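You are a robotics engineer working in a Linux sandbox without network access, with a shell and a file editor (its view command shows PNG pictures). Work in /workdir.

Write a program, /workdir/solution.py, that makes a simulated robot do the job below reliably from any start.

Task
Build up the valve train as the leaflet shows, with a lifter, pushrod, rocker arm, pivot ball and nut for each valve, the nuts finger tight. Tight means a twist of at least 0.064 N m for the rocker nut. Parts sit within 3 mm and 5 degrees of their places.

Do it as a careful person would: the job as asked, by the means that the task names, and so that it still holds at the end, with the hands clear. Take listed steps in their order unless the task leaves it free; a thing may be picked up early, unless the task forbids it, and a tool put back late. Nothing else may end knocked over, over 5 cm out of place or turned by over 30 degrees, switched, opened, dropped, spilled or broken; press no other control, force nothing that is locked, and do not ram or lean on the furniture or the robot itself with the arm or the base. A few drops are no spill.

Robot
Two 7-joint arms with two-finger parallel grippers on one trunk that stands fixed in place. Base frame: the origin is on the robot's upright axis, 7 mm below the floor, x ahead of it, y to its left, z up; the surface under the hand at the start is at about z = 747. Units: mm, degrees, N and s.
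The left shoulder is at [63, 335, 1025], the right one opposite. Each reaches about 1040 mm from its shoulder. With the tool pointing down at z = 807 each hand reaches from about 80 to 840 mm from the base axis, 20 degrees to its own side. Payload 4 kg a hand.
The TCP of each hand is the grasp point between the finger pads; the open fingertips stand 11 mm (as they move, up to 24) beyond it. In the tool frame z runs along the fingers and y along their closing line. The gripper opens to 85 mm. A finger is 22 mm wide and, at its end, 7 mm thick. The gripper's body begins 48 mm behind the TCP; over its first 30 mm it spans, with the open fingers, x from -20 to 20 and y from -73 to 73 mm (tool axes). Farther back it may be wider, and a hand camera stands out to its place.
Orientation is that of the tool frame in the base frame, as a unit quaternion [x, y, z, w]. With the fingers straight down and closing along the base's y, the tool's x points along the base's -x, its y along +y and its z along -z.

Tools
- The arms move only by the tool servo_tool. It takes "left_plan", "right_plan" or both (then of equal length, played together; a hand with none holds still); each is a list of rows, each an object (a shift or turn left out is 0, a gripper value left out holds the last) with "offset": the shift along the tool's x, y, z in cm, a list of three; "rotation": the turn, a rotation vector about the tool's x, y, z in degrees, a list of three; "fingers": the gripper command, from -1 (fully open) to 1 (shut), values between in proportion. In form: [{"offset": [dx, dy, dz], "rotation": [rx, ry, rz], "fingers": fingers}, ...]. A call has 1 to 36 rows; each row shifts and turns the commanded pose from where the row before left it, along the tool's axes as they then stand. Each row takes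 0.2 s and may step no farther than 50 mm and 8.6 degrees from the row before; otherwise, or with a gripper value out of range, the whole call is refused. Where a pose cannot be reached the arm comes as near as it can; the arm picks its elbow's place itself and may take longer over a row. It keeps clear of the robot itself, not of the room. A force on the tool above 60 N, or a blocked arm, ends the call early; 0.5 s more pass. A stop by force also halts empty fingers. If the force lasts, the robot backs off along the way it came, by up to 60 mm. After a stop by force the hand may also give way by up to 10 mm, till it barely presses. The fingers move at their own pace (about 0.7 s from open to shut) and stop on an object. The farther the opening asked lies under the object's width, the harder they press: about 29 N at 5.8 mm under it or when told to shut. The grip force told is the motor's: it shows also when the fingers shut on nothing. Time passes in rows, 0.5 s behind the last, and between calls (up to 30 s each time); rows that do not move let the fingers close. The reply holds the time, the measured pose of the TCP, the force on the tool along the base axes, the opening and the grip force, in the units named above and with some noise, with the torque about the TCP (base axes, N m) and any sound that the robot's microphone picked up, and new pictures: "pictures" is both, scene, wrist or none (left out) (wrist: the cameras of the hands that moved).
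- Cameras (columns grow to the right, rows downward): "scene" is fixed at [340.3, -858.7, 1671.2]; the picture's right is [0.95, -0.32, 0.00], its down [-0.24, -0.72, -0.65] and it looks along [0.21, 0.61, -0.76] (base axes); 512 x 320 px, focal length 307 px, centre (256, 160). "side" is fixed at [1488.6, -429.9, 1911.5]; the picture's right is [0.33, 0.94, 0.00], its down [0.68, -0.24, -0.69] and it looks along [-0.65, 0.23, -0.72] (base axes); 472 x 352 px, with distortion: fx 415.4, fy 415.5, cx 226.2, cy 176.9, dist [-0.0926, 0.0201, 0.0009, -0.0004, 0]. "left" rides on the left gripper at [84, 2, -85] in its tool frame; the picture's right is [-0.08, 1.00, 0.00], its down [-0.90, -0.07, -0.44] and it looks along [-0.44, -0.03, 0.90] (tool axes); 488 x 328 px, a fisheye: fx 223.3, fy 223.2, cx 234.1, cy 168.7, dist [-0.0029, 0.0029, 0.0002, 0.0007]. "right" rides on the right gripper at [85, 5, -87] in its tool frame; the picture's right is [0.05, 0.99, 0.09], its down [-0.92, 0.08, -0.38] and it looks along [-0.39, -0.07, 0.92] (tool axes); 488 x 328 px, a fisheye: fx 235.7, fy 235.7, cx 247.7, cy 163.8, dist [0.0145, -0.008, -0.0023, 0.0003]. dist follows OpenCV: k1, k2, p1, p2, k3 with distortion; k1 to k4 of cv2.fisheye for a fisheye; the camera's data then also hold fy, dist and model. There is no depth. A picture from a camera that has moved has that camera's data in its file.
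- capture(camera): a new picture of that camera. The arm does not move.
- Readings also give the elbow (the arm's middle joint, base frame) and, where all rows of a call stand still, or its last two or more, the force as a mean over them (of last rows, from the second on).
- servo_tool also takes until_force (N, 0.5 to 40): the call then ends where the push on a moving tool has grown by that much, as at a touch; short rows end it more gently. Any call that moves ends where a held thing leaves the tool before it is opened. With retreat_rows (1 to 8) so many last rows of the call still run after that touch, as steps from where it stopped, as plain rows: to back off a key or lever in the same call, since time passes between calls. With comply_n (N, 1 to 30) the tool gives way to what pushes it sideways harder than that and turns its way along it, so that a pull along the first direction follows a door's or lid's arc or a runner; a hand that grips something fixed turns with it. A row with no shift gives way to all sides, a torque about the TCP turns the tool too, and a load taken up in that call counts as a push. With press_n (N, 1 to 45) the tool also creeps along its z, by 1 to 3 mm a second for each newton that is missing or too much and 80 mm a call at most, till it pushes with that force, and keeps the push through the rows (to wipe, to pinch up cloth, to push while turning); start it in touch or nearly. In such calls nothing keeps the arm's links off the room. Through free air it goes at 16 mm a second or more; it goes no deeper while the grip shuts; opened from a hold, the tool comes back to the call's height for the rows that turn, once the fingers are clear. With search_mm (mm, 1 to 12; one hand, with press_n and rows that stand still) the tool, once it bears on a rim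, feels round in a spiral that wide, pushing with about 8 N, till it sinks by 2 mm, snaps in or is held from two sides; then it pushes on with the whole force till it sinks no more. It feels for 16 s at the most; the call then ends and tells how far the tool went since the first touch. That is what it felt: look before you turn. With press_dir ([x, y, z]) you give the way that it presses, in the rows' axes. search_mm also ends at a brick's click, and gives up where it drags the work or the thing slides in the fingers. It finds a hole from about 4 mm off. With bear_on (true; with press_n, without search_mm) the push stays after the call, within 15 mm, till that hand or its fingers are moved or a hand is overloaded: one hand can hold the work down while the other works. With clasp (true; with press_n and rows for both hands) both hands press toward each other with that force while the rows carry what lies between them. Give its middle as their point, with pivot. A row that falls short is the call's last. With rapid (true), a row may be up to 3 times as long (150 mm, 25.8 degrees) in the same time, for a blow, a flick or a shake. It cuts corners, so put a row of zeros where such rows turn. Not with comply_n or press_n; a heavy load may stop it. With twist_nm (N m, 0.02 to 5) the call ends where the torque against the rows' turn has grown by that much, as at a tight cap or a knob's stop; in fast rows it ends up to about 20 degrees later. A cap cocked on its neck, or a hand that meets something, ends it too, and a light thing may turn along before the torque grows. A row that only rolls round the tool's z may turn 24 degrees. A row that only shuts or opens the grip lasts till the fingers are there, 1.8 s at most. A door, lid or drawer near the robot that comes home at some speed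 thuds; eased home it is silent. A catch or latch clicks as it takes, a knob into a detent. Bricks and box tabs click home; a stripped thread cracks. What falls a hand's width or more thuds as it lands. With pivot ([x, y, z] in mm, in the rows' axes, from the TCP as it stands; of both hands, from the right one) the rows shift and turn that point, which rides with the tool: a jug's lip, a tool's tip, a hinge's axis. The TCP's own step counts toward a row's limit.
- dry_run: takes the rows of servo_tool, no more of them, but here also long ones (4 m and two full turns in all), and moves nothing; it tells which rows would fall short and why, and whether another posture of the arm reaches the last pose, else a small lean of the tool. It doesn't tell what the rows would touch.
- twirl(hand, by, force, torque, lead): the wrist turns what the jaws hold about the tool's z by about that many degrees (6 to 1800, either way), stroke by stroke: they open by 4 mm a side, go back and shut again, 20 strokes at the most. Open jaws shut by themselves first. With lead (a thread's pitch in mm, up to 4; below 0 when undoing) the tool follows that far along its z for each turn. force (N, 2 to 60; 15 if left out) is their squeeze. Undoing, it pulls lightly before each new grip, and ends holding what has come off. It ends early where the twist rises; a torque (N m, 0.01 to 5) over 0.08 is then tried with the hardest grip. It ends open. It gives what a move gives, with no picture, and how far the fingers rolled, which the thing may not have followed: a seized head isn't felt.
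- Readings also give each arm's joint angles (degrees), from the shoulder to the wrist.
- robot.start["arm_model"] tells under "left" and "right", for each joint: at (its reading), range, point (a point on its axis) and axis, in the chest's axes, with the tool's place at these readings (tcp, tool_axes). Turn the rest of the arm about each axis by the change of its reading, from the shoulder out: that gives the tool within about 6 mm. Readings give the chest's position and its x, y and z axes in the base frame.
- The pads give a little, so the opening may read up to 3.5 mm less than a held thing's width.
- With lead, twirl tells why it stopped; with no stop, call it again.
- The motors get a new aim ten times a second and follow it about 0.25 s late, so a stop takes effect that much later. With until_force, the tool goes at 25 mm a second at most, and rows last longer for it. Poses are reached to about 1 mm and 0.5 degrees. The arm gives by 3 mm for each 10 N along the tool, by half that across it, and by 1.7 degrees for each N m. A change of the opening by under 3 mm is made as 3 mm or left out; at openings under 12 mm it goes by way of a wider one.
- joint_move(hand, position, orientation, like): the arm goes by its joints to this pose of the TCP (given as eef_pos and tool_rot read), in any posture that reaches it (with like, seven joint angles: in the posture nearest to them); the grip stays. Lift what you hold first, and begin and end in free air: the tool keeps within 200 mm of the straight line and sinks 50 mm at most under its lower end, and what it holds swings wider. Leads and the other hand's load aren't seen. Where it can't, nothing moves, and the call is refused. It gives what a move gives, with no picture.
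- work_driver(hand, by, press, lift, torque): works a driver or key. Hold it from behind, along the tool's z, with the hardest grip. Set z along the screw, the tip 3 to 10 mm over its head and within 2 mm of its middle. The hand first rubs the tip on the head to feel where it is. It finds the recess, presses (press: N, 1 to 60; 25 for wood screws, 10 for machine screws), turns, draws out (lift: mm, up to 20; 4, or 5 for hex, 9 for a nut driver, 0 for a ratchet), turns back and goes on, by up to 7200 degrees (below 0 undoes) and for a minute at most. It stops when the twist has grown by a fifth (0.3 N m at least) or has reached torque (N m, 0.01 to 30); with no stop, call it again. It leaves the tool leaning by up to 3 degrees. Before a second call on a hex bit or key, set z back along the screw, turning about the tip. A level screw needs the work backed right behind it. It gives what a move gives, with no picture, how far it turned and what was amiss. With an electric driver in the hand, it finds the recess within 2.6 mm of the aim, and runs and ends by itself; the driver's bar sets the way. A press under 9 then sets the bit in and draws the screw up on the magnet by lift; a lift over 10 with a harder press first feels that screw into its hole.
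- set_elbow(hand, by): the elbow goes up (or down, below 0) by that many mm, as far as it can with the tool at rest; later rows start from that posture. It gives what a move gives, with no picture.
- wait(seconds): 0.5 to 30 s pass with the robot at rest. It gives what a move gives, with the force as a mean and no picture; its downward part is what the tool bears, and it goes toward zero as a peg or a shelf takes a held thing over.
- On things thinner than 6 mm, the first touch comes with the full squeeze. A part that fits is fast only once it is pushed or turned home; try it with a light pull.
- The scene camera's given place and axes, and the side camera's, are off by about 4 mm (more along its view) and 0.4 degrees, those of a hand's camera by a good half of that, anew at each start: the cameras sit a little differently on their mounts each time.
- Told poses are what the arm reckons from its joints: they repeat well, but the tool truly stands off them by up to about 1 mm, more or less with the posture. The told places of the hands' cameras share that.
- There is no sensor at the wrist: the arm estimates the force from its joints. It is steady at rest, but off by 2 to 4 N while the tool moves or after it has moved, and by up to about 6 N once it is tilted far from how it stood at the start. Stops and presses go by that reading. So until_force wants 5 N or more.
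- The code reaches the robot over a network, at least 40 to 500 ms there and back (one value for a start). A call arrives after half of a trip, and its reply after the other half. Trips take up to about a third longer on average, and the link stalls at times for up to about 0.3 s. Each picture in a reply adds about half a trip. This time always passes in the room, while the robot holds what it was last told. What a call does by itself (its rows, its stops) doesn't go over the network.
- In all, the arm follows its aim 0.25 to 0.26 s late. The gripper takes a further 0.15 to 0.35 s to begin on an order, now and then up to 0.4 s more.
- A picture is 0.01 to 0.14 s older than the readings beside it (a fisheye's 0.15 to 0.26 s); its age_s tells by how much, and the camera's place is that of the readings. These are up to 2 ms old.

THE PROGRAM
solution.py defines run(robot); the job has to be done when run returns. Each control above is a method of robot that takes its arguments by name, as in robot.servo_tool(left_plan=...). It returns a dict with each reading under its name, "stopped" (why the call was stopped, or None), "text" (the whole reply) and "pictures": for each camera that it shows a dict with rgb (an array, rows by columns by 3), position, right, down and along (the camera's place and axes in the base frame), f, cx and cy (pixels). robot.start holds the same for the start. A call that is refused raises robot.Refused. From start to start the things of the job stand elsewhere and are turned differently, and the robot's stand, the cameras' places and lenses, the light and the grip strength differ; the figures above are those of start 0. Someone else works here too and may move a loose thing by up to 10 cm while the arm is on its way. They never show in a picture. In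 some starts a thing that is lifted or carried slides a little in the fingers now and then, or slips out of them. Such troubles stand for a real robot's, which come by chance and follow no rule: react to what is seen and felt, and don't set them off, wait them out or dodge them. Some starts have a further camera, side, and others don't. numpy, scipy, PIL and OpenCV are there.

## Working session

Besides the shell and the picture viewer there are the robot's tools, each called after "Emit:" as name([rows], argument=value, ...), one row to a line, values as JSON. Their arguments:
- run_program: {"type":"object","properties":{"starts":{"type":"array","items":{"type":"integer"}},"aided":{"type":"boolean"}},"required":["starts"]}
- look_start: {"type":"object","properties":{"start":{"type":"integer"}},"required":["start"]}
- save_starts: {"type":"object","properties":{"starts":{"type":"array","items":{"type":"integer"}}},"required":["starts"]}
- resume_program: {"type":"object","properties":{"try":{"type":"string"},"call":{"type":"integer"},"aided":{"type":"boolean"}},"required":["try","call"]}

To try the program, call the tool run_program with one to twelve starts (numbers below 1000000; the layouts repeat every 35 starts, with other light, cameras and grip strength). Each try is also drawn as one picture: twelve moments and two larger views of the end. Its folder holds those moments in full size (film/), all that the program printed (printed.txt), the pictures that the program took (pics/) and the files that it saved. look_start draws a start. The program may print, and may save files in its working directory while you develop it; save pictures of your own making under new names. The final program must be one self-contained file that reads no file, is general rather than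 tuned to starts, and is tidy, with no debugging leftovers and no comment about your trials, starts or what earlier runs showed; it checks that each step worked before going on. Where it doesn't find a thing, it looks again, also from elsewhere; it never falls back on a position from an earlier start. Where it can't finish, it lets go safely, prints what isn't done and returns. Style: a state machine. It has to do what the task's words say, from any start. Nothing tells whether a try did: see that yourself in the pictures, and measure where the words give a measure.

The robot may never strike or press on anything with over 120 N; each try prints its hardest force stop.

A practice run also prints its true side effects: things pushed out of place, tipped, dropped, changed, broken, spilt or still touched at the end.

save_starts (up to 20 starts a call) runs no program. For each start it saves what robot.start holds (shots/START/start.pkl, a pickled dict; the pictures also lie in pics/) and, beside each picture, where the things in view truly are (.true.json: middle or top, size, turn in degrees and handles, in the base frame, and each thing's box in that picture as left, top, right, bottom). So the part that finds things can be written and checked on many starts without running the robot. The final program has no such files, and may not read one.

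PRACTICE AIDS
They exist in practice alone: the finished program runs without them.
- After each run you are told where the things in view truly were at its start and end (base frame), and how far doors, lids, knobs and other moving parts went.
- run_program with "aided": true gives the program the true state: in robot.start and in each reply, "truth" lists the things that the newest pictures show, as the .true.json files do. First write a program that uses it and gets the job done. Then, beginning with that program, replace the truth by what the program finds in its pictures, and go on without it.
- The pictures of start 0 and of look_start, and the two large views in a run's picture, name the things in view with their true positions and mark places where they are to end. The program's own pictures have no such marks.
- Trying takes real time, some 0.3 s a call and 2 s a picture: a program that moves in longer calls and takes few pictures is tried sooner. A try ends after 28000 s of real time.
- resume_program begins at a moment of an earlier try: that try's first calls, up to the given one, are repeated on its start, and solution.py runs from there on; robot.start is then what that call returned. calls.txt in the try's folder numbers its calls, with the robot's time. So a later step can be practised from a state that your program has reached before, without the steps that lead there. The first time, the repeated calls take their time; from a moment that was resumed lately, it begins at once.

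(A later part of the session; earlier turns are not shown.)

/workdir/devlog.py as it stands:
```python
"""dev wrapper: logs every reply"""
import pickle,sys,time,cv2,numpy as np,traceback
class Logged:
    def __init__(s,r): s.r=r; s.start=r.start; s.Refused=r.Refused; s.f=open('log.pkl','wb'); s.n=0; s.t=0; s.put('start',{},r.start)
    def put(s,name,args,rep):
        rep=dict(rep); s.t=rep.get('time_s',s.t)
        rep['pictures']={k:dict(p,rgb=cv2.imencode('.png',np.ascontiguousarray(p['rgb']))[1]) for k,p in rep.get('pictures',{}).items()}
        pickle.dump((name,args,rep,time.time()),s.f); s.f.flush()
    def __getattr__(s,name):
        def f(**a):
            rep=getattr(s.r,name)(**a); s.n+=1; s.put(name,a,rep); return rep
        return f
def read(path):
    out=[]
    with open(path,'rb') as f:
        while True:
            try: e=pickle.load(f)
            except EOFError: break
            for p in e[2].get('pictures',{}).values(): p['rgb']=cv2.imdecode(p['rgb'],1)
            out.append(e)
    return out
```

Emit:
run_program(starts=[1,2,3,7,8,12,16,17,34,21,25,30], aided=true)

```text
start 1: the program ran to its end; ended at 100 s after 40 calls; force stops 0; side effects: none; picture: runs/013_start1/film.png
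truly, at the start (base frame, mm): hydraulic lifter middle [359.0, 43.0, 763.0], turned -109.0 degrees; pushrod middle [459.0, 307.0, 817.0], turned -84.0 degrees; pressed rocker arm middle [604.0, -505.0, 748.0], turned -163.0 degrees; pivot ball middle [552.0, -87.0, 752.0], turned -130.0 degrees; hydraulic lifter middle [588.0, -12.0, 763.0], turned 50.0 degrees; pushrod middle [464.0, 258.0, 817.0], turned -84.0 degrees; pressed rocker arm middle [458.0, -546.0, 748.0], turned -23.0 degrees; pivot ball middle [276.0, -375.0, 744.0], turned -15.0 degrees; hydraulic lifter middle [562.0, 260.0, 763.0], turned -176.0 degrees; pushrod middle [469.0, 210.0, 817.0], turned -84.0 degrees; pressed rocker arm middle [254.0, -227.0, 748.0], turned -169.0 degrees; pivot ball middle [344.0, -205.0, 744.0], turned -101.0 degrees; hydraulic lifter middle [532.0, 192.0, 763.0], turned -70.0 degrees; pushrod middle [474.0, 161.0, 817.0], turned -84.0 degrees; pressed rocker arm middle [471.0, -256.0, 755.0], turned 81.0 degrees; pivot ball middle [397.0, -235.0, 752.0], turned -158.0 degrees
truly, at the end (base frame, mm): hydraulic lifter middle [359.0, 43.0, 763.0], turned -109.0 degrees; pushrod middle [459.0, 307.0, 817.0], turned -84.0 degrees; pressed rocker arm middle [604.0, -505.0, 748.0], turned -163.0 degrees; pivot ball middle [552.0, -87.0, 752.0], turned -130.0 degrees; hydraulic lifter middle [588.0, -12.0, 763.0], turned 50.0 degrees; pushrod middle [464.0, 258.0, 817.0], turned -84.0 degrees; pressed rocker arm middle [458.0, -546.0, 748.0], turned -23.0 degrees; pivot ball middle [276.0, -375.0, 744.0], turned -15.0 degrees; hydraulic lifter middle [562.0, 260.0, 763.0], turned -176.0 degrees; pushrod middle [469.0, 210.0, 817.0], turned -84.0 degrees; pressed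 rocker arm middle [254.0, -227.0, 748.0], turned -169.0 degrees; pivot ball middle [344.0, -205.0, 744.0], turned -101.0 degrees; hydraulic lifter middle [532.0, 192.0, 763.0], turned -70.0 degrees; pushrod middle [474.0, 161.0, 817.0], turned -84.0 degrees; pressed rocker arm middle [471.0, -256.0, 755.0], turned 81.0 degrees; pivot ball middle [397.0, -235.0, 752.0], turned -158.0 degrees

start 2: the program ran to its end; ended at 95 s after 40 calls; force stops 0; side effects: none; picture: runs/013_start2/film.png
truly, at the start (base frame, mm): hydraulic lifter middle [467.0, 201.0, 764.0], turned -45.0 degrees; pushrod middle [568.0, 254.0, 806.0], turned -101.0 degrees; pressed rocker arm middle [627.0, 37.0, 747.0], turned -86.0 degrees; pivot ball middle [616.0, -234.0, 739.0], turned -58.0 degrees; hydraulic lifter middle [387.0, 320.0, 755.0], turned -12.0 degrees; pushrod middle [559.0, 208.0, 806.0], turned -101.0 degrees; pressed rocker arm middle [632.0, -547.0, 740.0], turned -176.0 degrees; pivot ball middle [538.0, -323.0, 746.0], turned -133.0 degrees; hydraulic lifter middle [634.0, 195.0, 755.0], turned -101.0 degrees; pushrod middle [550.0, 161.0, 806.0], turned -101.0 degrees; pressed rocker arm middle [737.0, -93.0, 740.0], turned -168.0 degrees; pivot ball middle [845.0, -345.0, 736.0], turned -40.0 degrees; hydraulic lifter middle [426.0, -26.0, 755.0], turned -48.0 degrees; pushrod middle [541.0, 115.0, 806.0], turned -101.0 degrees; pressed rocker arm middle [675.0, -409.0, 749.0], turned 1.0 degrees; pivot ball middle [804.0, -448.0, 736.0], turned -138.0 degrees
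truly, at the end (base frame, mm): hydraulic lifter middle [467.0, 201.0, 764.0], turned -45.0 degrees; pushrod middle [568.0, 254.0, 806.0], turned -101.0 degrees; pressed rocker arm middle [627.0, 37.0, 747.0], turned -86.0 degrees; pivot ball middle [616.0, -234.0, 739.0], turned -58.0 degrees; hydraulic lifter middle [387.0, 320.0, 755.0], turned -12.0 degrees; pushrod middle [559.0, 208.0, 806.0], turned -101.0 degrees; pressed rocker arm middle [632.0, -547.0, 740.0], turned -176.0 degrees; pivot ball middle [538.0, -323.0, 746.0], turned -133.0 degrees; hydraulic lifter middle [634.0, 195.0, 755.0], turned -101.0 degrees; pushrod middle [550.0, 161.0, 806.0], turned -101.0 degrees; pressed rocker arm middle [737.0, -93.0, 740.0], turned -168.0 degrees; pivot ball middle [845.0, -345.0, 736.0], turned -40.0 degrees; hydraulic lifter middle [426.0, -26.0, 755.0], turned -48.0 degrees; pushrod middle [541.0, 115.0, 806.0], turned -101.0 degrees; pressed rocker arm middle [675.0, -409.0, 749.0], turned 1.0 degrees; pivot ball middle [804.0, -448.0, 736.0], turned -138.0 degrees

start 3: the program ran to its end; ended at 10 s after 1 calls; force stops 0; side effects: none; picture: runs/013_start3/film.png
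truly, at the start (base frame, mm): hydraulic lifter middle [372.0, 99.0, 765.0], turned -160.0 degrees; pushrod middle [448.0, 205.0, 807.0], turned -73.0 degrees; pressed rocker arm middle [707.0, -284.0, 740.0], turned 84.0 degrees; pivot ball middle [332.0, -218.0, 737.0], turned -116.0 degrees; hydraulic lifter middle [467.0, -26.0, 763.0], turned -175.0 degrees; pushrod middle [462.0, 160.0, 807.0], turned -73.0 degrees; pressed rocker arm middle [381.0, -276.0, 740.0], turned -22.0 degrees; pivot ball middle [362.0, -156.0, 737.0], turned -58.0 degrees; hydraulic lifter middle [376.0, -39.0, 755.0], turned -36.0 degrees; pushrod middle [476.0, 115.0, 807.0], turned -73.0 degrees; pressed rocker arm middle [420.0, -169.0, 743.0], turned 13.0 degrees; pivot ball middle [477.0, -524.0, 746.0], turned -147.0 degrees; hydraulic lifter middle [675.0, -49.0, 755.0], turned 39.0 degrees; pushrod middle [489.0, 71.0, 807.0], turned -73.0 degrees; pressed rocker arm middle [333.0, -447.0, 746.0], turned 108.0 degrees; rocker nut middle [609.0, -563.0, 739.0], turned 124.0 degrees
truly, at the end (base frame, mm): hydraulic lifter middle [372.0, 99.0, 765.0], turned -160.0 degrees; pushrod middle [448.0, 205.0, 807.0], turned -73.0 degrees; pressed rocker arm middle [707.0, -284.0, 740.0], turned 84.0 degrees; pivot ball middle [332.0, -218.0, 737.0], turned -116.0 degrees; hydraulic lifter middle [467.0, -26.0, 763.0], turned -175.0 degrees; pushrod middle [462.0, 160.0, 807.0], turned -73.0 degrees; pressed rocker arm middle [381.0, -276.0, 740.0], turned -22.0 degrees; pivot ball middle [362.0, -156.0, 737.0], turned -58.0 degrees; hydraulic lifter middle [376.0, -39.0, 755.0], turned -36.0 degrees; pushrod middle [476.0, 115.0, 807.0], turned -73.0 degrees; pressed rocker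 arm middle [420.0, -169.0, 743.0], turned 13.0 degrees; pivot ball middle [477.0, -524.0, 746.0], turned -147.0 degrees; hydraulic lifter middle [675.0, -49.0, 755.0], turned 39.0 degrees; pushrod middle [489.0, 71.0, 807.0], turned -73.0 degrees; pressed rocker arm middle [333.0, -447.0, 746.0], turned 108.0 degrees; rocker nut middle [609.0, -563.0, 739.0], turned 124.0 degrees

start 7: the program ran to its end; ended at 95 s after 40 calls; force stops 0; side effects: none; picture: runs/013_start7/film.png
truly, at the start (base frame, mm): hydraulic lifter middle [567.0, -16.0, 785.0], turned -132.0 degrees; pushrod middle [696.0, 206.0, 835.0], turned -92.0 degrees; pressed rocker arm middle [815.0, -302.0, 759.0], turned -31.0 degrees; pivot ball middle [402.0, -284.0, 756.0], turned -133.0 degrees; hydraulic lifter middle [493.0, -47.0, 761.0], turned -99.0 degrees; pushrod middle [694.0, 153.0, 835.0], turned -92.0 degrees; pressed rocker arm middle [421.0, -474.0, 765.0], turned -134.0 degrees; pivot ball middle [464.0, -411.0, 766.0], turned 80.0 degrees; hydraulic lifter middle [714.0, 177.0, 787.0], turned -11.0 degrees; pushrod middle [691.0, 100.0, 835.0], turned -92.0 degrees; pressed rocker arm middle [500.0, -644.0, 759.0], turned -148.0 degrees; pivot ball middle [655.0, -466.0, 766.0], turned -74.0 degrees; hydraulic lifter middle [486.0, 111.0, 776.0], turned 50.0 degrees; pushrod middle [689.0, 47.0, 835.0], turned -92.0 degrees; pressed rocker arm middle [658.0, -565.0, 770.0], turned -175.0 degrees; pivot ball middle [477.0, -155.0, 756.0], turned -111.0 degrees
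truly, at the end (base frame, mm): hydraulic lifter middle [567.0, -16.0, 785.0], turned -132.0 degrees; pushrod middle [696.0, 206.0, 835.0], turned -92.0 degrees; pressed rocker arm middle [815.0, -302.0, 759.0], turned -31.0 degrees; pivot ball middle [402.0, -284.0, 756.0], turned -133.0 degrees; hydraulic lifter middle [493.0, -47.0, 761.0], turned -99.0 degrees; pushrod middle [694.0, 153.0, 835.0], turned -92.0 degrees; pressed rocker arm middle [421.0, -474.0, 765.0], turned -134.0 degrees; pivot ball middle [464.0, -411.0, 766.0], turned 80.0 degrees; hydraulic lifter middle [714.0, 177.0, 787.0], turned -11.0 degrees; pushrod middle [691.0, 100.0, 835.0], turned -92.0 degrees; pressed rocker arm middle [500.0, -644.0, 759.0], turned -148.0 degrees; pivot ball middle [655.0, -466.0, 766.0], turned -74.0 degrees; hydraulic lifter middle [486.0, 111.0, 776.0], turned 50.0 degrees; pushrod middle [689.0, 47.0, 835.0], turned -92.0 degrees; pressed rocker arm middle [658.0, -565.0, 770.0], turned -175.0 degrees; pivot ball middle [477.0, -155.0, 756.0], turned -111.0 degrees

start 8: the program ran to its end; ended at 123 s after 43 calls; force stops 0; side effects: none; picture: runs/013_start8/film.png
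truly, at the start (base frame, mm): hydraulic lifter middle [573.0, 188.0, 758.0], turned -48.0 degrees; pushrod middle [489.0, 178.0, 815.0], turned -76.0 degrees; pressed rocker arm middle [493.0, -372.0, 752.0], turned 150.0 degrees; hydraulic lifter middle [354.0, -141.0, 758.0], turned 93.0 degrees; pushrod middle [491.0, 126.0, 815.0], turned -78.0 degrees; pressed rocker arm middle [327.0, -577.0, 742.0], turned 29.0 degrees; pivot ball middle [554.0, -456.0, 749.0], turned -6.0 degrees; hydraulic lifter middle [311.0, -67.0, 758.0], turned 5.0 degrees; pushrod middle [515.0, 79.0, 815.0], turned -76.0 degrees; pressed rocker arm middle [325.0, -444.0, 743.0], turned -105.0 degrees; pivot ball middle [291.0, -363.0, 738.0], turned -135.0 degrees; hydraulic lifter middle [303.0, -144.0, 758.0], turned -163.0 degrees; pushrod middle [528.0, 29.0, 815.0], turned -76.0 degrees; pressed rocker arm middle [641.0, -330.0, 742.0], turned 5.0 degrees; pivot ball middle [351.0, -652.0, 738.0], turned -119.0 degrees; rocker nut middle [392.0, -122.0, 741.0], turned 174.0 degrees
truly, at the end (base frame, mm): hydraulic lifter middle [573.0, 188.0, 758.0], turned -48.0 degrees; pushrod middle [489.0, 178.0, 815.0], turned -76.0 degrees; pressed rocker arm middle [493.0, -372.0, 752.0], turned 150.0 degrees; hydraulic lifter middle [354.0, -141.0, 758.0], turned 93.0 degrees; pushrod middle [491.0, 126.0, 815.0], turned -78.0 degrees; pressed rocker arm middle [327.0, -577.0, 742.0], turned 29.0 degrees; pivot ball middle [554.0, -456.0, 749.0], turned -6.0 degrees; hydraulic lifter middle [311.0, -67.0, 758.0], turned 5.0 degrees; pushrod middle [515.0, 79.0, 815.0], turned -76.0 degrees; pressed rocker arm middle [325.0, -444.0, 743.0], turned -105.0 degrees; pivot ball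 middle [291.0, -363.0, 738.0], turned -135.0 degrees; hydraulic lifter middle [303.0, -144.0, 758.0], turned -163.0 degrees; pushrod middle [528.0, 29.0, 815.0], turned -76.0 degrees; pressed rocker arm middle [641.0, -330.0, 742.0], turned 5.0 degrees; pivot ball middle [351.0, -652.0, 738.0], turned -119.0 degrees; rocker nut middle [392.0, -122.0, 741.0], turned 174.0 degrees

start 12: the program ran to its end; ended at 27 s after 10 calls; force stops 0; side effects: none; picture: runs/013_start12/film.png
truly, at the start (base frame, mm): hydraulic lifter middle [589.0, -219.0, 775.0], turned 10.0 degrees; pushrod middle [562.0, -26.0, 822.0], turned -100.0 degrees; pressed rocker arm middle [681.0, -428.0, 751.0], turned 177.0 degrees; pivot ball middle [391.0, -243.0, 748.0], turned -35.0 degrees; hydraulic lifter middle [480.0, 58.0, 767.0], turned -151.0 degrees; pushrod middle [553.0, -75.0, 822.0], turned -100.0 degrees; pressed rocker arm middle [712.0, -761.0, 751.0], turned -134.0 degrees; pivot ball middle [503.0, -584.0, 758.0], turned -162.0 degrees; hydraulic lifter middle [356.0, -126.0, 767.0], turned -56.0 degrees; pushrod middle [545.0, -124.0, 822.0], turned -100.0 degrees; pressed rocker arm middle [619.0, -599.0, 761.0], turned 96.0 degrees; pivot ball middle [419.0, -729.0, 758.0], turned -134.0 degrees; hydraulic lifter middle [630.0, -129.0, 767.0], turned 66.0 degrees; pushrod middle [536.0, -174.0, 822.0], turned -100.0 degrees; pressed rocker arm middle [384.0, -606.0, 752.0], turned 128.0 degrees; pivot ball middle [430.0, -631.0, 758.0], turned 55.0 degrees
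truly, at the end (base frame, mm): hydraulic lifter middle [589.0, -219.0, 775.0], turned 10.0 degrees; pushrod middle [562.0, -26.0, 822.0], turned -100.0 degrees; pressed rocker arm middle [681.0, -428.0, 751.0], turned 177.0 degrees; pivot ball middle [391.0, -243.0, 748.0], turned -35.0 degrees; hydraulic lifter middle [480.0, 58.0, 767.0], turned -151.0 degrees; pushrod middle [553.0, -75.0, 822.0], turned -100.0 degrees; pressed rocker arm middle [712.0, -761.0, 751.0], turned -134.0 degrees; pivot ball middle [503.0, -584.0, 758.0], turned -162.0 degrees; hydraulic lifter middle [356.0, -126.0, 767.0], turned -56.0 degrees; pushrod middle [545.0, -124.0, 822.0], turned -100.0 degrees; pressed rocker arm middle [619.0, -599.0, 761.0], turned 96.0 degrees; pivot ball middle [419.0, -729.0, 758.0], turned -134.0 degrees; hydraulic lifter middle [630.0, -129.0, 767.0], turned 66.0 degrees; pushrod middle [536.0, -174.0, 822.0], turned -100.0 degrees; pressed rocker arm middle [384.0, -606.0, 752.0], turned 128.0 degrees; pivot ball middle [430.0, -631.0, 758.0], turned 55.0 degrees

start 16: the program ran to its end; ended at 94 s after 40 calls; force stops 0; side effects: none; picture: runs/013_start16/film.png
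truly, at the start (base frame, mm): hydraulic lifter middle [412.0, 224.0, 771.0], turned -109.0 degrees; pushrod middle [559.0, 146.0, 827.0], turned -81.0 degrees; pressed rocker arm middle [517.0, -419.0, 765.0], turned -119.0 degrees; pivot ball middle [446.0, -580.0, 761.0], turned 33.0 degrees; hydraulic lifter middle [304.0, -111.0, 771.0], turned 157.0 degrees; pushrod middle [567.0, 95.0, 827.0], turned -81.0 degrees; pressed rocker arm middle [327.0, -344.0, 754.0], turned -89.0 degrees; pivot ball middle [404.0, -226.0, 759.0], turned -49.0 degrees; hydraulic lifter middle [393.0, 91.0, 771.0], turned 31.0 degrees; pushrod middle [575.0, 44.0, 827.0], turned -81.0 degrees; pressed rocker arm middle [341.0, -686.0, 754.0], turned -75.0 degrees; pivot ball middle [344.0, -454.0, 751.0], turned -35.0 degrees; hydraulic lifter middle [646.0, -235.0, 771.0], turned 98.0 degrees; pushrod middle [590.0, -13.0, 827.0], turned -141.0 degrees; pressed rocker arm middle [584.0, -604.0, 765.0], turned 39.0 degrees; pivot ball middle [455.0, -360.0, 759.0], turned -180.0 degrees
truly, at the end (base frame, mm): hydraulic lifter middle [412.0, 224.0, 771.0], turned -109.0 degrees; pushrod middle [559.0, 146.0, 827.0], turned -81.0 degrees; pressed rocker arm middle [517.0, -419.0, 765.0], turned -119.0 degrees; pivot ball middle [446.0, -580.0, 761.0], turned 33.0 degrees; hydraulic lifter middle [304.0, -111.0, 771.0], turned 157.0 degrees; pushrod middle [567.0, 95.0, 827.0], turned -81.0 degrees; pressed rocker arm middle [327.0, -344.0, 754.0], turned -89.0 degrees; pivot ball middle [404.0, -226.0, 759.0], turned -49.0 degrees; hydraulic lifter middle [393.0, 91.0, 771.0], turned 31.0 degrees; pushrod middle [575.0, 44.0, 827.0], turned -81.0 degrees; pressed rocker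 arm middle [341.0, -686.0, 754.0], turned -75.0 degrees; pivot ball middle [344.0, -454.0, 751.0], turned -35.0 degrees; hydraulic lifter middle [646.0, -235.0, 771.0], turned 98.0 degrees; pushrod middle [590.0, -13.0, 827.0], turned -141.0 degrees; pressed rocker arm middle [584.0, -604.0, 765.0], turned 39.0 degrees; pivot ball middle [455.0, -360.0, 759.0], turned -180.0 degrees

start 17: the program ran to its end; ended at 63 s after 24 calls; force stops 0; side effects: none; picture: runs/013_start17/film.png
truly, at the start (base frame, mm): hydraulic lifter middle [316.0, 3.0, 761.0], turned 59.0 degrees; pushrod middle [445.0, 296.0, 819.0], turned -91.0 degrees; pressed rocker arm middle [495.0, -194.0, 752.0], turned 88.0 degrees; pivot ball middle [320.0, -53.0, 740.0], turned -141.0 degrees; hydraulic lifter middle [472.0, 281.0, 771.0], turned -126.0 degrees; pushrod middle [444.0, 243.0, 819.0], turned -91.0 degrees; pressed rocker arm middle [278.0, -232.0, 743.0], turned -168.0 degrees; pivot ball middle [476.0, -400.0, 750.0], turned -29.0 degrees; hydraulic lifter middle [519.0, 231.0, 761.0], turned 173.0 degrees; pushrod middle [443.0, 189.0, 819.0], turned -91.0 degrees; pressed rocker arm middle [290.0, -123.0, 743.0], turned -40.0 degrees; pivot ball middle [623.0, -85.0, 740.0], turned -38.0 degrees; hydraulic lifter middle [327.0, 311.0, 771.0], turned -159.0 degrees; pushrod middle [441.0, 136.0, 819.0], turned -91.0 degrees; pressed rocker arm middle [473.0, -510.0, 743.0], turned 141.0 degrees; pivot ball middle [318.0, -368.0, 743.0], turned 135.0 degrees
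truly, at the end (base frame, mm): hydraulic lifter middle [316.0, 3.0, 761.0], turned 59.0 degrees; pushrod middle [445.0, 296.0, 819.0], turned -91.0 degrees; pressed rocker arm middle [495.0, -194.0, 752.0], turned 88.0 degrees; pivot ball middle [320.0, -53.0, 740.0], turned -141.0 degrees; hydraulic lifter middle [472.0, 281.0, 771.0], turned -126.0 degrees; pushrod middle [444.0, 243.0, 819.0], turned -91.0 degrees; pressed rocker arm middle [278.0, -232.0, 743.0], turned -168.0 degrees; pivot ball middle [476.0, -400.0, 750.0], turned -29.0 degrees; hydraulic lifter middle [519.0, 231.0, 761.0], turned 173.0 degrees; pushrod middle [443.0, 189.0, 819.0], turned -91.0 degrees; pressed rocker arm middle [290.0, -123.0, 743.0], turned -40.0 degrees; pivot ball middle [623.0, -85.0, 740.0], turned -38.0 degrees; hydraulic lifter middle [327.0, 311.0, 771.0], turned -159.0 degrees; pushrod middle [441.0, 136.0, 819.0], turned -91.0 degrees; pressed rocker arm middle [473.0, -510.0, 743.0], turned 141.0 degrees; pivot ball middle [318.0, -368.0, 743.0], turned 135.0 degrees

start 34: the program ran to its end; ended at 94 s after 40 calls; force stops 0; side effects: none; picture: runs/013_start34/film.png
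truly, at the start (base frame, mm): hydraulic lifter middle [439.0, 33.0, 771.0], turned -160.0 degrees; pushrod middle [514.0, 280.0, 822.0], turned -155.0 degrees; pressed rocker arm middle [378.0, 5.0, 751.0], turned 170.0 degrees; pivot ball middle [569.0, -70.0, 750.0], turned 8.0 degrees; hydraulic lifter middle [614.0, 226.0, 763.0], turned -86.0 degrees; pushrod middle [521.0, 219.0, 822.0], turned -93.0 degrees; pressed rocker arm middle [498.0, -464.0, 756.0], turned -160.0 degrees; pivot ball middle [300.0, -150.0, 742.0], turned -125.0 degrees; hydraulic lifter middle [424.0, 378.0, 763.0], turned 64.0 degrees; pushrod middle [508.0, 165.0, 822.0], turned -103.0 degrees; pressed rocker arm middle [641.0, -223.0, 746.0], turned -28.0 degrees; pivot ball middle [315.0, -231.0, 742.0], turned 83.0 degrees; hydraulic lifter middle [547.0, 240.0, 774.0], turned -35.0 degrees; pushrod middle [515.0, 111.0, 822.0], turned -93.0 degrees; pressed rocker arm middle [251.0, -458.0, 746.0], turned 177.0 degrees; rocker nut middle [564.0, -350.0, 744.0], turned -55.0 degrees
truly, at the end (base frame, mm): hydraulic lifter middle [439.0, 33.0, 771.0], turned -160.0 degrees; pushrod middle [514.0, 280.0, 822.0], turned -155.0 degrees; pressed rocker arm middle [378.0, 5.0, 751.0], turned 170.0 degrees; pivot ball middle [569.0, -70.0, 750.0], turned 8.0 degrees; hydraulic lifter middle [614.0, 226.0, 763.0], turned -86.0 degrees; pushrod middle [521.0, 219.0, 822.0], turned -93.0 degrees; pressed rocker arm middle [498.0, -464.0, 756.0], turned -160.0 degrees; pivot ball middle [300.0, -150.0, 742.0], turned -125.0 degrees; hydraulic lifter middle [424.0, 378.0, 763.0], turned 64.0 degrees; pushrod middle [508.0, 165.0, 822.0], turned -103.0 degrees; pressed rocker arm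 middle [641.0, -223.0, 746.0], turned -28.0 degrees; pivot ball middle [315.0, -231.0, 742.0], turned 83.0 degrees; hydraulic lifter middle [547.0, 240.0, 774.0], turned -35.0 degrees; pushrod middle [515.0, 111.0, 822.0], turned -93.0 degrees; pressed rocker arm middle [251.0, -458.0, 746.0], turned 177.0 degrees; pivot ball middle [488.0, -252.0, 750.0], turned 100.0 degrees

start 21: the program ran to its end; ended at 97 s after 40 calls; force stops 0; side effects: none; picture: runs/013_start21/film.png
truly, at the start (base frame, mm): hydraulic lifter middle [495.0, -3.0, 780.0], turned -177.0 degrees; pushrod middle [396.0, 219.0, 827.0], turned -94.0 degrees; pressed rocker arm middle [299.0, -487.0, 765.0], turned 84.0 degrees; pivot ball middle [673.0, -442.0, 752.0], turned -176.0 degrees; hydraulic lifter middle [568.0, 165.0, 771.0], turned -131.0 degrees; pushrod middle [392.0, 168.0, 827.0], turned -94.0 degrees; pressed rocker arm middle [480.0, -301.0, 763.0], turned 124.0 degrees; pivot ball middle [398.0, -13.0, 760.0], turned -57.0 degrees; hydraulic lifter middle [629.0, -117.0, 771.0], turned -168.0 degrees; pushrod middle [389.0, 118.0, 827.0], turned -94.0 degrees; pressed rocker arm middle [477.0, -589.0, 755.0], turned -112.0 degrees; pivot ball middle [308.0, -163.0, 752.0], turned 127.0 degrees; hydraulic lifter middle [558.0, 105.0, 771.0], turned 4.0 degrees; pushrod middle [385.0, 68.0, 827.0], turned -94.0 degrees; pressed rocker arm middle [315.0, -562.0, 765.0], turned -28.0 degrees; pivot ball middle [333.0, -284.0, 752.0], turned -152.0 degrees
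truly, at the end (base frame, mm): hydraulic lifter middle [495.0, -3.0, 780.0], turned -177.0 degrees; pushrod middle [396.0, 219.0, 827.0], turned -94.0 degrees; pressed rocker arm middle [299.0, -487.0, 765.0], turned 84.0 degrees; pivot ball middle [673.0, -442.0, 752.0], turned -176.0 degrees; hydraulic lifter middle [568.0, 165.0, 771.0], turned -131.0 degrees; pushrod middle [392.0, 168.0, 827.0], turned -94.0 degrees; pressed rocker arm middle [480.0, -301.0, 763.0], turned 124.0 degrees; pivot ball middle [398.0, -13.0, 760.0], turned -57.0 degrees; hydraulic lifter middle [629.0, -117.0, 771.0], turned -168.0 degrees; pushrod middle [389.0, 118.0, 827.0], turned -94.0 degrees; pressed rocker arm middle [477.0, -589.0, 755.0], turned -112.0 degrees; pivot ball middle [308.0, -163.0, 752.0], turned 127.0 degrees; hydraulic lifter middle [558.0, 105.0, 771.0], turned 4.0 degrees; pushrod middle [385.0, 68.0, 827.0], turned -94.0 degrees; pressed rocker arm middle [315.0, -562.0, 765.0], turned -28.0 degrees; pivot ball middle [333.0, -284.0, 752.0], turned -152.0 degrees

start 25: the program ran to its end; ended at 118 s after 43 calls; force stops 0; side effects: none; picture: runs/013_start25/film.png
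truly, at the start (base frame, mm): hydraulic lifter middle [273.0, 149.0, 766.0], turned 159.0 degrees; pushrod middle [506.0, 386.0, 820.0], turned -105.0 degrees; pressed rocker arm middle [650.0, -58.0, 751.0], turned -50.0 degrees; pivot ball middle [358.0, -179.0, 757.0], turned 111.0 degrees; hydraulic lifter middle [336.0, 170.0, 766.0], turned 82.0 degrees; pushrod middle [494.0, 339.0, 820.0], turned -105.0 degrees; pressed rocker arm middle [286.0, -247.0, 751.0], turned -159.0 degrees; pivot ball middle [589.0, -133.0, 747.0], turned 38.0 degrees; hydraulic lifter middle [626.0, 336.0, 766.0], turned 149.0 degrees; pushrod middle [481.0, 291.0, 820.0], turned -105.0 degrees; pressed rocker arm middle [366.0, -443.0, 751.0], turned 150.0 degrees; pivot ball middle [385.0, -91.0, 755.0], turned -143.0 degrees; hydraulic lifter middle [546.0, 255.0, 766.0], turned -64.0 degrees; pushrod middle [469.0, 244.0, 820.0], turned -105.0 degrees; pressed rocker arm middle [524.0, -321.0, 761.0], turned 162.0 degrees; pivot ball middle [351.0, -125.0, 757.0], turned -36.0 degrees
truly, at the end (base frame, mm): hydraulic lifter middle [273.0, 149.0, 766.0], turned 159.0 degrees; pushrod middle [506.0, 386.0, 820.0], turned -105.0 degrees; pressed rocker arm middle [650.0, -58.0, 751.0], turned -50.0 degrees; pivot ball middle [358.0, -179.0, 757.0], turned 111.0 degrees; hydraulic lifter middle [336.0, 170.0, 766.0], turned 82.0 degrees; pushrod middle [494.0, 339.0, 820.0], turned -105.0 degrees; pressed rocker arm middle [286.0, -247.0, 751.0], turned -159.0 degrees; pivot ball middle [589.0, -133.0, 747.0], turned 38.0 degrees; hydraulic lifter middle [626.0, 336.0, 766.0], turned 149.0 degrees; pushrod middle [481.0, 291.0, 820.0], turned -105.0 degrees; pressed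 rocker arm middle [366.0, -443.0, 751.0], turned 150.0 degrees; pivot ball middle [385.0, -91.0, 755.0], turned -143.0 degrees; hydraulic lifter middle [546.0, 255.0, 766.0], turned -64.0 degrees; pushrod middle [469.0, 244.0, 820.0], turned -105.0 degrees; pressed rocker arm middle [524.0, -321.0, 761.0], turned 162.0 degrees; pivot ball middle [351.0, -125.0, 757.0], turned -36.0 degrees

start 30: the program ran to its end; ended at 104 s after 43 calls; force stops 0; side effects: none; picture: runs/013_start30/film.png
truly, at the start (base frame, mm): hydraulic lifter middle [580.0, 223.0, 774.0], turned 104.0 degrees; pushrod middle [496.0, 255.0, 829.0], turned -71.0 degrees; pressed rocker arm middle [628.0, -256.0, 768.0], turned -127.0 degrees; pivot ball middle [449.0, -124.0, 755.0], turned -178.0 degrees; hydraulic lifter middle [398.0, 124.0, 774.0], turned -177.0 degrees; pushrod middle [512.0, 208.0, 829.0], turned -71.0 degrees; pressed rocker arm middle [510.0, -555.0, 759.0], turned -157.0 degrees; pivot ball middle [739.0, -349.0, 755.0], turned 99.0 degrees; hydraulic lifter middle [579.0, 49.0, 782.0], turned -164.0 degrees; pushrod middle [529.0, 161.0, 829.0], turned -71.0 degrees; pressed rocker arm middle [774.0, -410.0, 759.0], turned -51.0 degrees; pivot ball middle [522.0, -354.0, 765.0], turned 111.0 degrees; hydraulic lifter middle [595.0, 388.0, 774.0], turned -46.0 degrees; pushrod middle [545.0, 115.0, 829.0], turned -71.0 degrees; pressed rocker arm middle [602.0, -432.0, 768.0], turned 55.0 degrees; pivot ball middle [435.0, -271.0, 755.0], turned 152.0 degrees
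truly, at the end (base frame, mm): hydraulic lifter middle [580.0, 223.0, 774.0], turned 104.0 degrees; pushrod middle [496.0, 255.0, 829.0], turned -71.0 degrees; pressed rocker arm middle [628.0, -256.0, 768.0], turned -127.0 degrees; pivot ball middle [449.0, -124.0, 755.0], turned -178.0 degrees; hydraulic lifter middle [398.0, 124.0, 774.0], turned -177.0 degrees; pushrod middle [512.0, 208.0, 829.0], turned -71.0 degrees; pressed rocker arm middle [510.0, -555.0, 759.0], turned -157.0 degrees; pivot ball middle [739.0, -349.0, 755.0], turned 99.0 degrees; pushrod middle [529.0, 161.0, 829.0], turned -71.0 degrees; pressed rocker arm middle [774.0, -410.0, 759.0], turned -51.0 degrees; pivot ball middle [522.0, -354.0, 765.0], turned 111.0 degrees; hydraulic lifter middle [595.0, 388.0, 774.0], turned -46.0 degrees; pushrod middle [545.0, 115.0, 829.0], turned -71.0 degrees; pressed rocker arm middle [602.0, -432.0, 768.0], turned 55.0 degrees; pivot ball middle [435.0, -271.0, 755.0], turned 152.0 degrees; rocker nut middle [407.0, -196.0, 758.0], turned -140.0 degrees
```

```bash
cd /workdir; for d in runs/013*; do echo $d $(head -1 $d/out.txt | cut -c6-13) $(tail -1 $d/out.txt | cut -c1-90); done; tail -12 runs/013_start17/out.txt | cut -c1-200; head -8 runs/013_start12/out.txt | cut -c1-200;  head -3 runs/013_start3/out.txt | cut -c1-200; python - <<'E'
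import devlog
for s in (3,12,17):
    L=devlog.read(f'/workdir/runs/013_start{s}/log.pkl')
    print(s,[l for l in L[-1][2]['text'].split('\n') if 'reach' in l or 'joint' in l or 'eef' in l], L[0][2]['left_joint angles'],L[0][2]['right_joint angles'])
L=devlog.read(f'/workdir/runs/013_start8/log.pkl')
for a,b in zip(L,L[1:]):
    if b[0]=='joint_move': h=b[1]['hand']; print(a[2]['time_s'],b[2]['time_s'],a[2][h+'_joint angles'],b[2][h+'_joint angles'],[round(x) for x in b[1]['like']])
E
```

```text
runs/013_start1 73954.83 1799074021.6328645
runs/013_start12 73987.13 Refused: it found no way there; nothing moved
runs/013_start16 73947.70 1799074012.6429007
runs/013_start17 73957.11 Refused: it found no way there; nothing moved
runs/013_start2 73930.10 1799073992.885929
runs/013_start21 73985.72 1799074048.9328916
runs/013_start25 73924.46 1799073998.8636572
runs/013_start3 73984.05 lib.Trouble: no free way for the hand
runs/013_start30 73957.51 1799074027.7482386
runs/013_start34 73926.28 1799073989.636242
runs/013_start7 73975.19 1799074037.9585223
runs/013_start8 73930.25 1799074007.7949884
                   orientation=self.reading("tool_rot").tolist(), like=[float(angle) for angle in plain])
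                   ^^^^^^^^^^^^^^^^^^^^^^^^^^^^^^^^^^^^^^^^^^^^^^^^^^^^^^^^^^^^^^^^^^^^^^^^^^^^^^^^^^^^^^
  File "/workdir/lib.py", line 457, in call
    reply = getattr(self.robot, control)(**arguments)
  File "/workdir/devlog.py", line 11, in f
    rep=getattr(s.r,name)(**a); s.n+=1; s.put(name,a,rep); return rep
           ~~~~~~~~~~~~^^
Refused: it found no way there; nothing moved
1799073987.130531 [ 545. -365.  750.] 2.0847039988649394
1 9.9 left park [ 237.2  711.6 1149.9] [-33.5  17.6  47.1  71.  -12.6  96.9  12.6] [ 0.2 95.4  0. ] [-59.7  19.9   7.1]
3 16.5 right (-170, 0, array([-174.3,    1.1,  410.6])) [ 326.4 -366.3 1052.2] [ 72.3 -37.6  38.4 125.1  37.1  72.2 -43.8] [  3.1  55.6 -12.8] [-68.4 270.5  59.9]
5 20.1 right (-170, 210, array([-174.9, -208.7,  410.6])) [ 325.8 -576.1 1052.1] [ 67.8 -58.3  53.2 111.6  52.1  87.3 -15.5] [ 18.7  59.9 -65. ] [122.2 339.2 195.4]
7 23.3 right (-170, 420, array([-174.4, -419. ,  410.5])) [ 326.5 -786.4 1052.1] [ 72.7 -66.9  65.   79.8  64.3  97.2  16.6] [ 19.8  70.6 -76.6] [162.8 209.2 214.5]
Traceback (most recent call last):
  File "solution.py", line 8, in run
    try: go(robot)
1799073984.0554562 [ 525. -155.  740.] 2.1116633497102195
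1 9.9 left park [ 235.5  710.5 1139. ] [-40.7  15.3  35.1  73.8  -8.9  93.4   8.9] [-0.2 92.8 -0. ] [-38.6  16.    2.2]
1 9.9 right (-170, 0, False) [ 412.8 -354.1 1146.5] [113.3 -30.9  77.1  84.1  30.8 101.5 148.5] [  0.   92.  176.2] [-54.8 186.3  54.8]
3 ['left_eef_pos: [235.5, 710.5, 1139.0]', 'left_joint angles: [-40.7, 15.3, 35.1, 73.8, -8.9, 93.4, 8.9]', 'right_eef_pos: [412.8, -354.1, 1146.5]', 'right_joint angles: [113.3, -30.9, 77.1, 84.1, 30.8, 101.5, 148.5]', "left joints allow a turn about the tool's z of: [170.0, -220.0]"] [15.4, 20.1, -22.6, 67.6, 7.6, 93.7, 143.7] [113.3, -30.9, 77.1, 84.1, 30.8, 101.5, 148.5]
12 ['left_eef_pos: [237.3, 710.9, 1150.1]', 'left_joint angles: [-33.2, 17.4, 47.0, 71.2, -12.4, 96.7, 12.7]', 'right_eef_pos: [607.1, -785.2, 1091.1]', 'right_joint angles: [122.7, -62.7, 79.6, 22.3, 78.4, 101.0, 29.3]', "right joints allow a turn about the tool's z of: [200.0, -140.0]"] [28.7, 41.4, -15.6, 43.3, 10.3, 96.2, 140.6] [40.2, 10.8, 68.0, 92.7, -10.1, 83.3, -151.3]
17 ['left_eef_pos: [273.0, -60.0, 1080.6]', 'left_joint angles: [-54.2, -33.5, -89.5, 90.1, -24.1, 71.6, -38.9]', 'right_eef_pos: [237.2, -709.3, 1141.5]', 'right_joint angles: [-24.2, 20.3, 62.6, 73.5, -18.0, 96.6, 18.2]', "left joints allow a turn about the tool's z of: [250.0, -10.0]"] [-50.8, 30.9, -106.5, 82.5, 30.6, 104.9, 130.3] [17.2, 22.3, -22.0, 76.5, 8.3, 82.7, 141.2]
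16.7 25.1 [-110.5, 18.8, -158.6, 118.7, 18.4, 64.3, -49.3] [41.7, -18.0, -1.5, 119.1, 9.2, 63.0, -41.2] [44, -18, 0, 119, 10, 63, -42]
40.2 47.5 [101.8, -47.2, 94.9, 73.5, 41.4, 79.9, 8.8] [-37.8, 25.7, 1.9, 71.9, -16.7, 71.9, 47.9] [-39, 26, 0, 72, -16, 72, 47]
```

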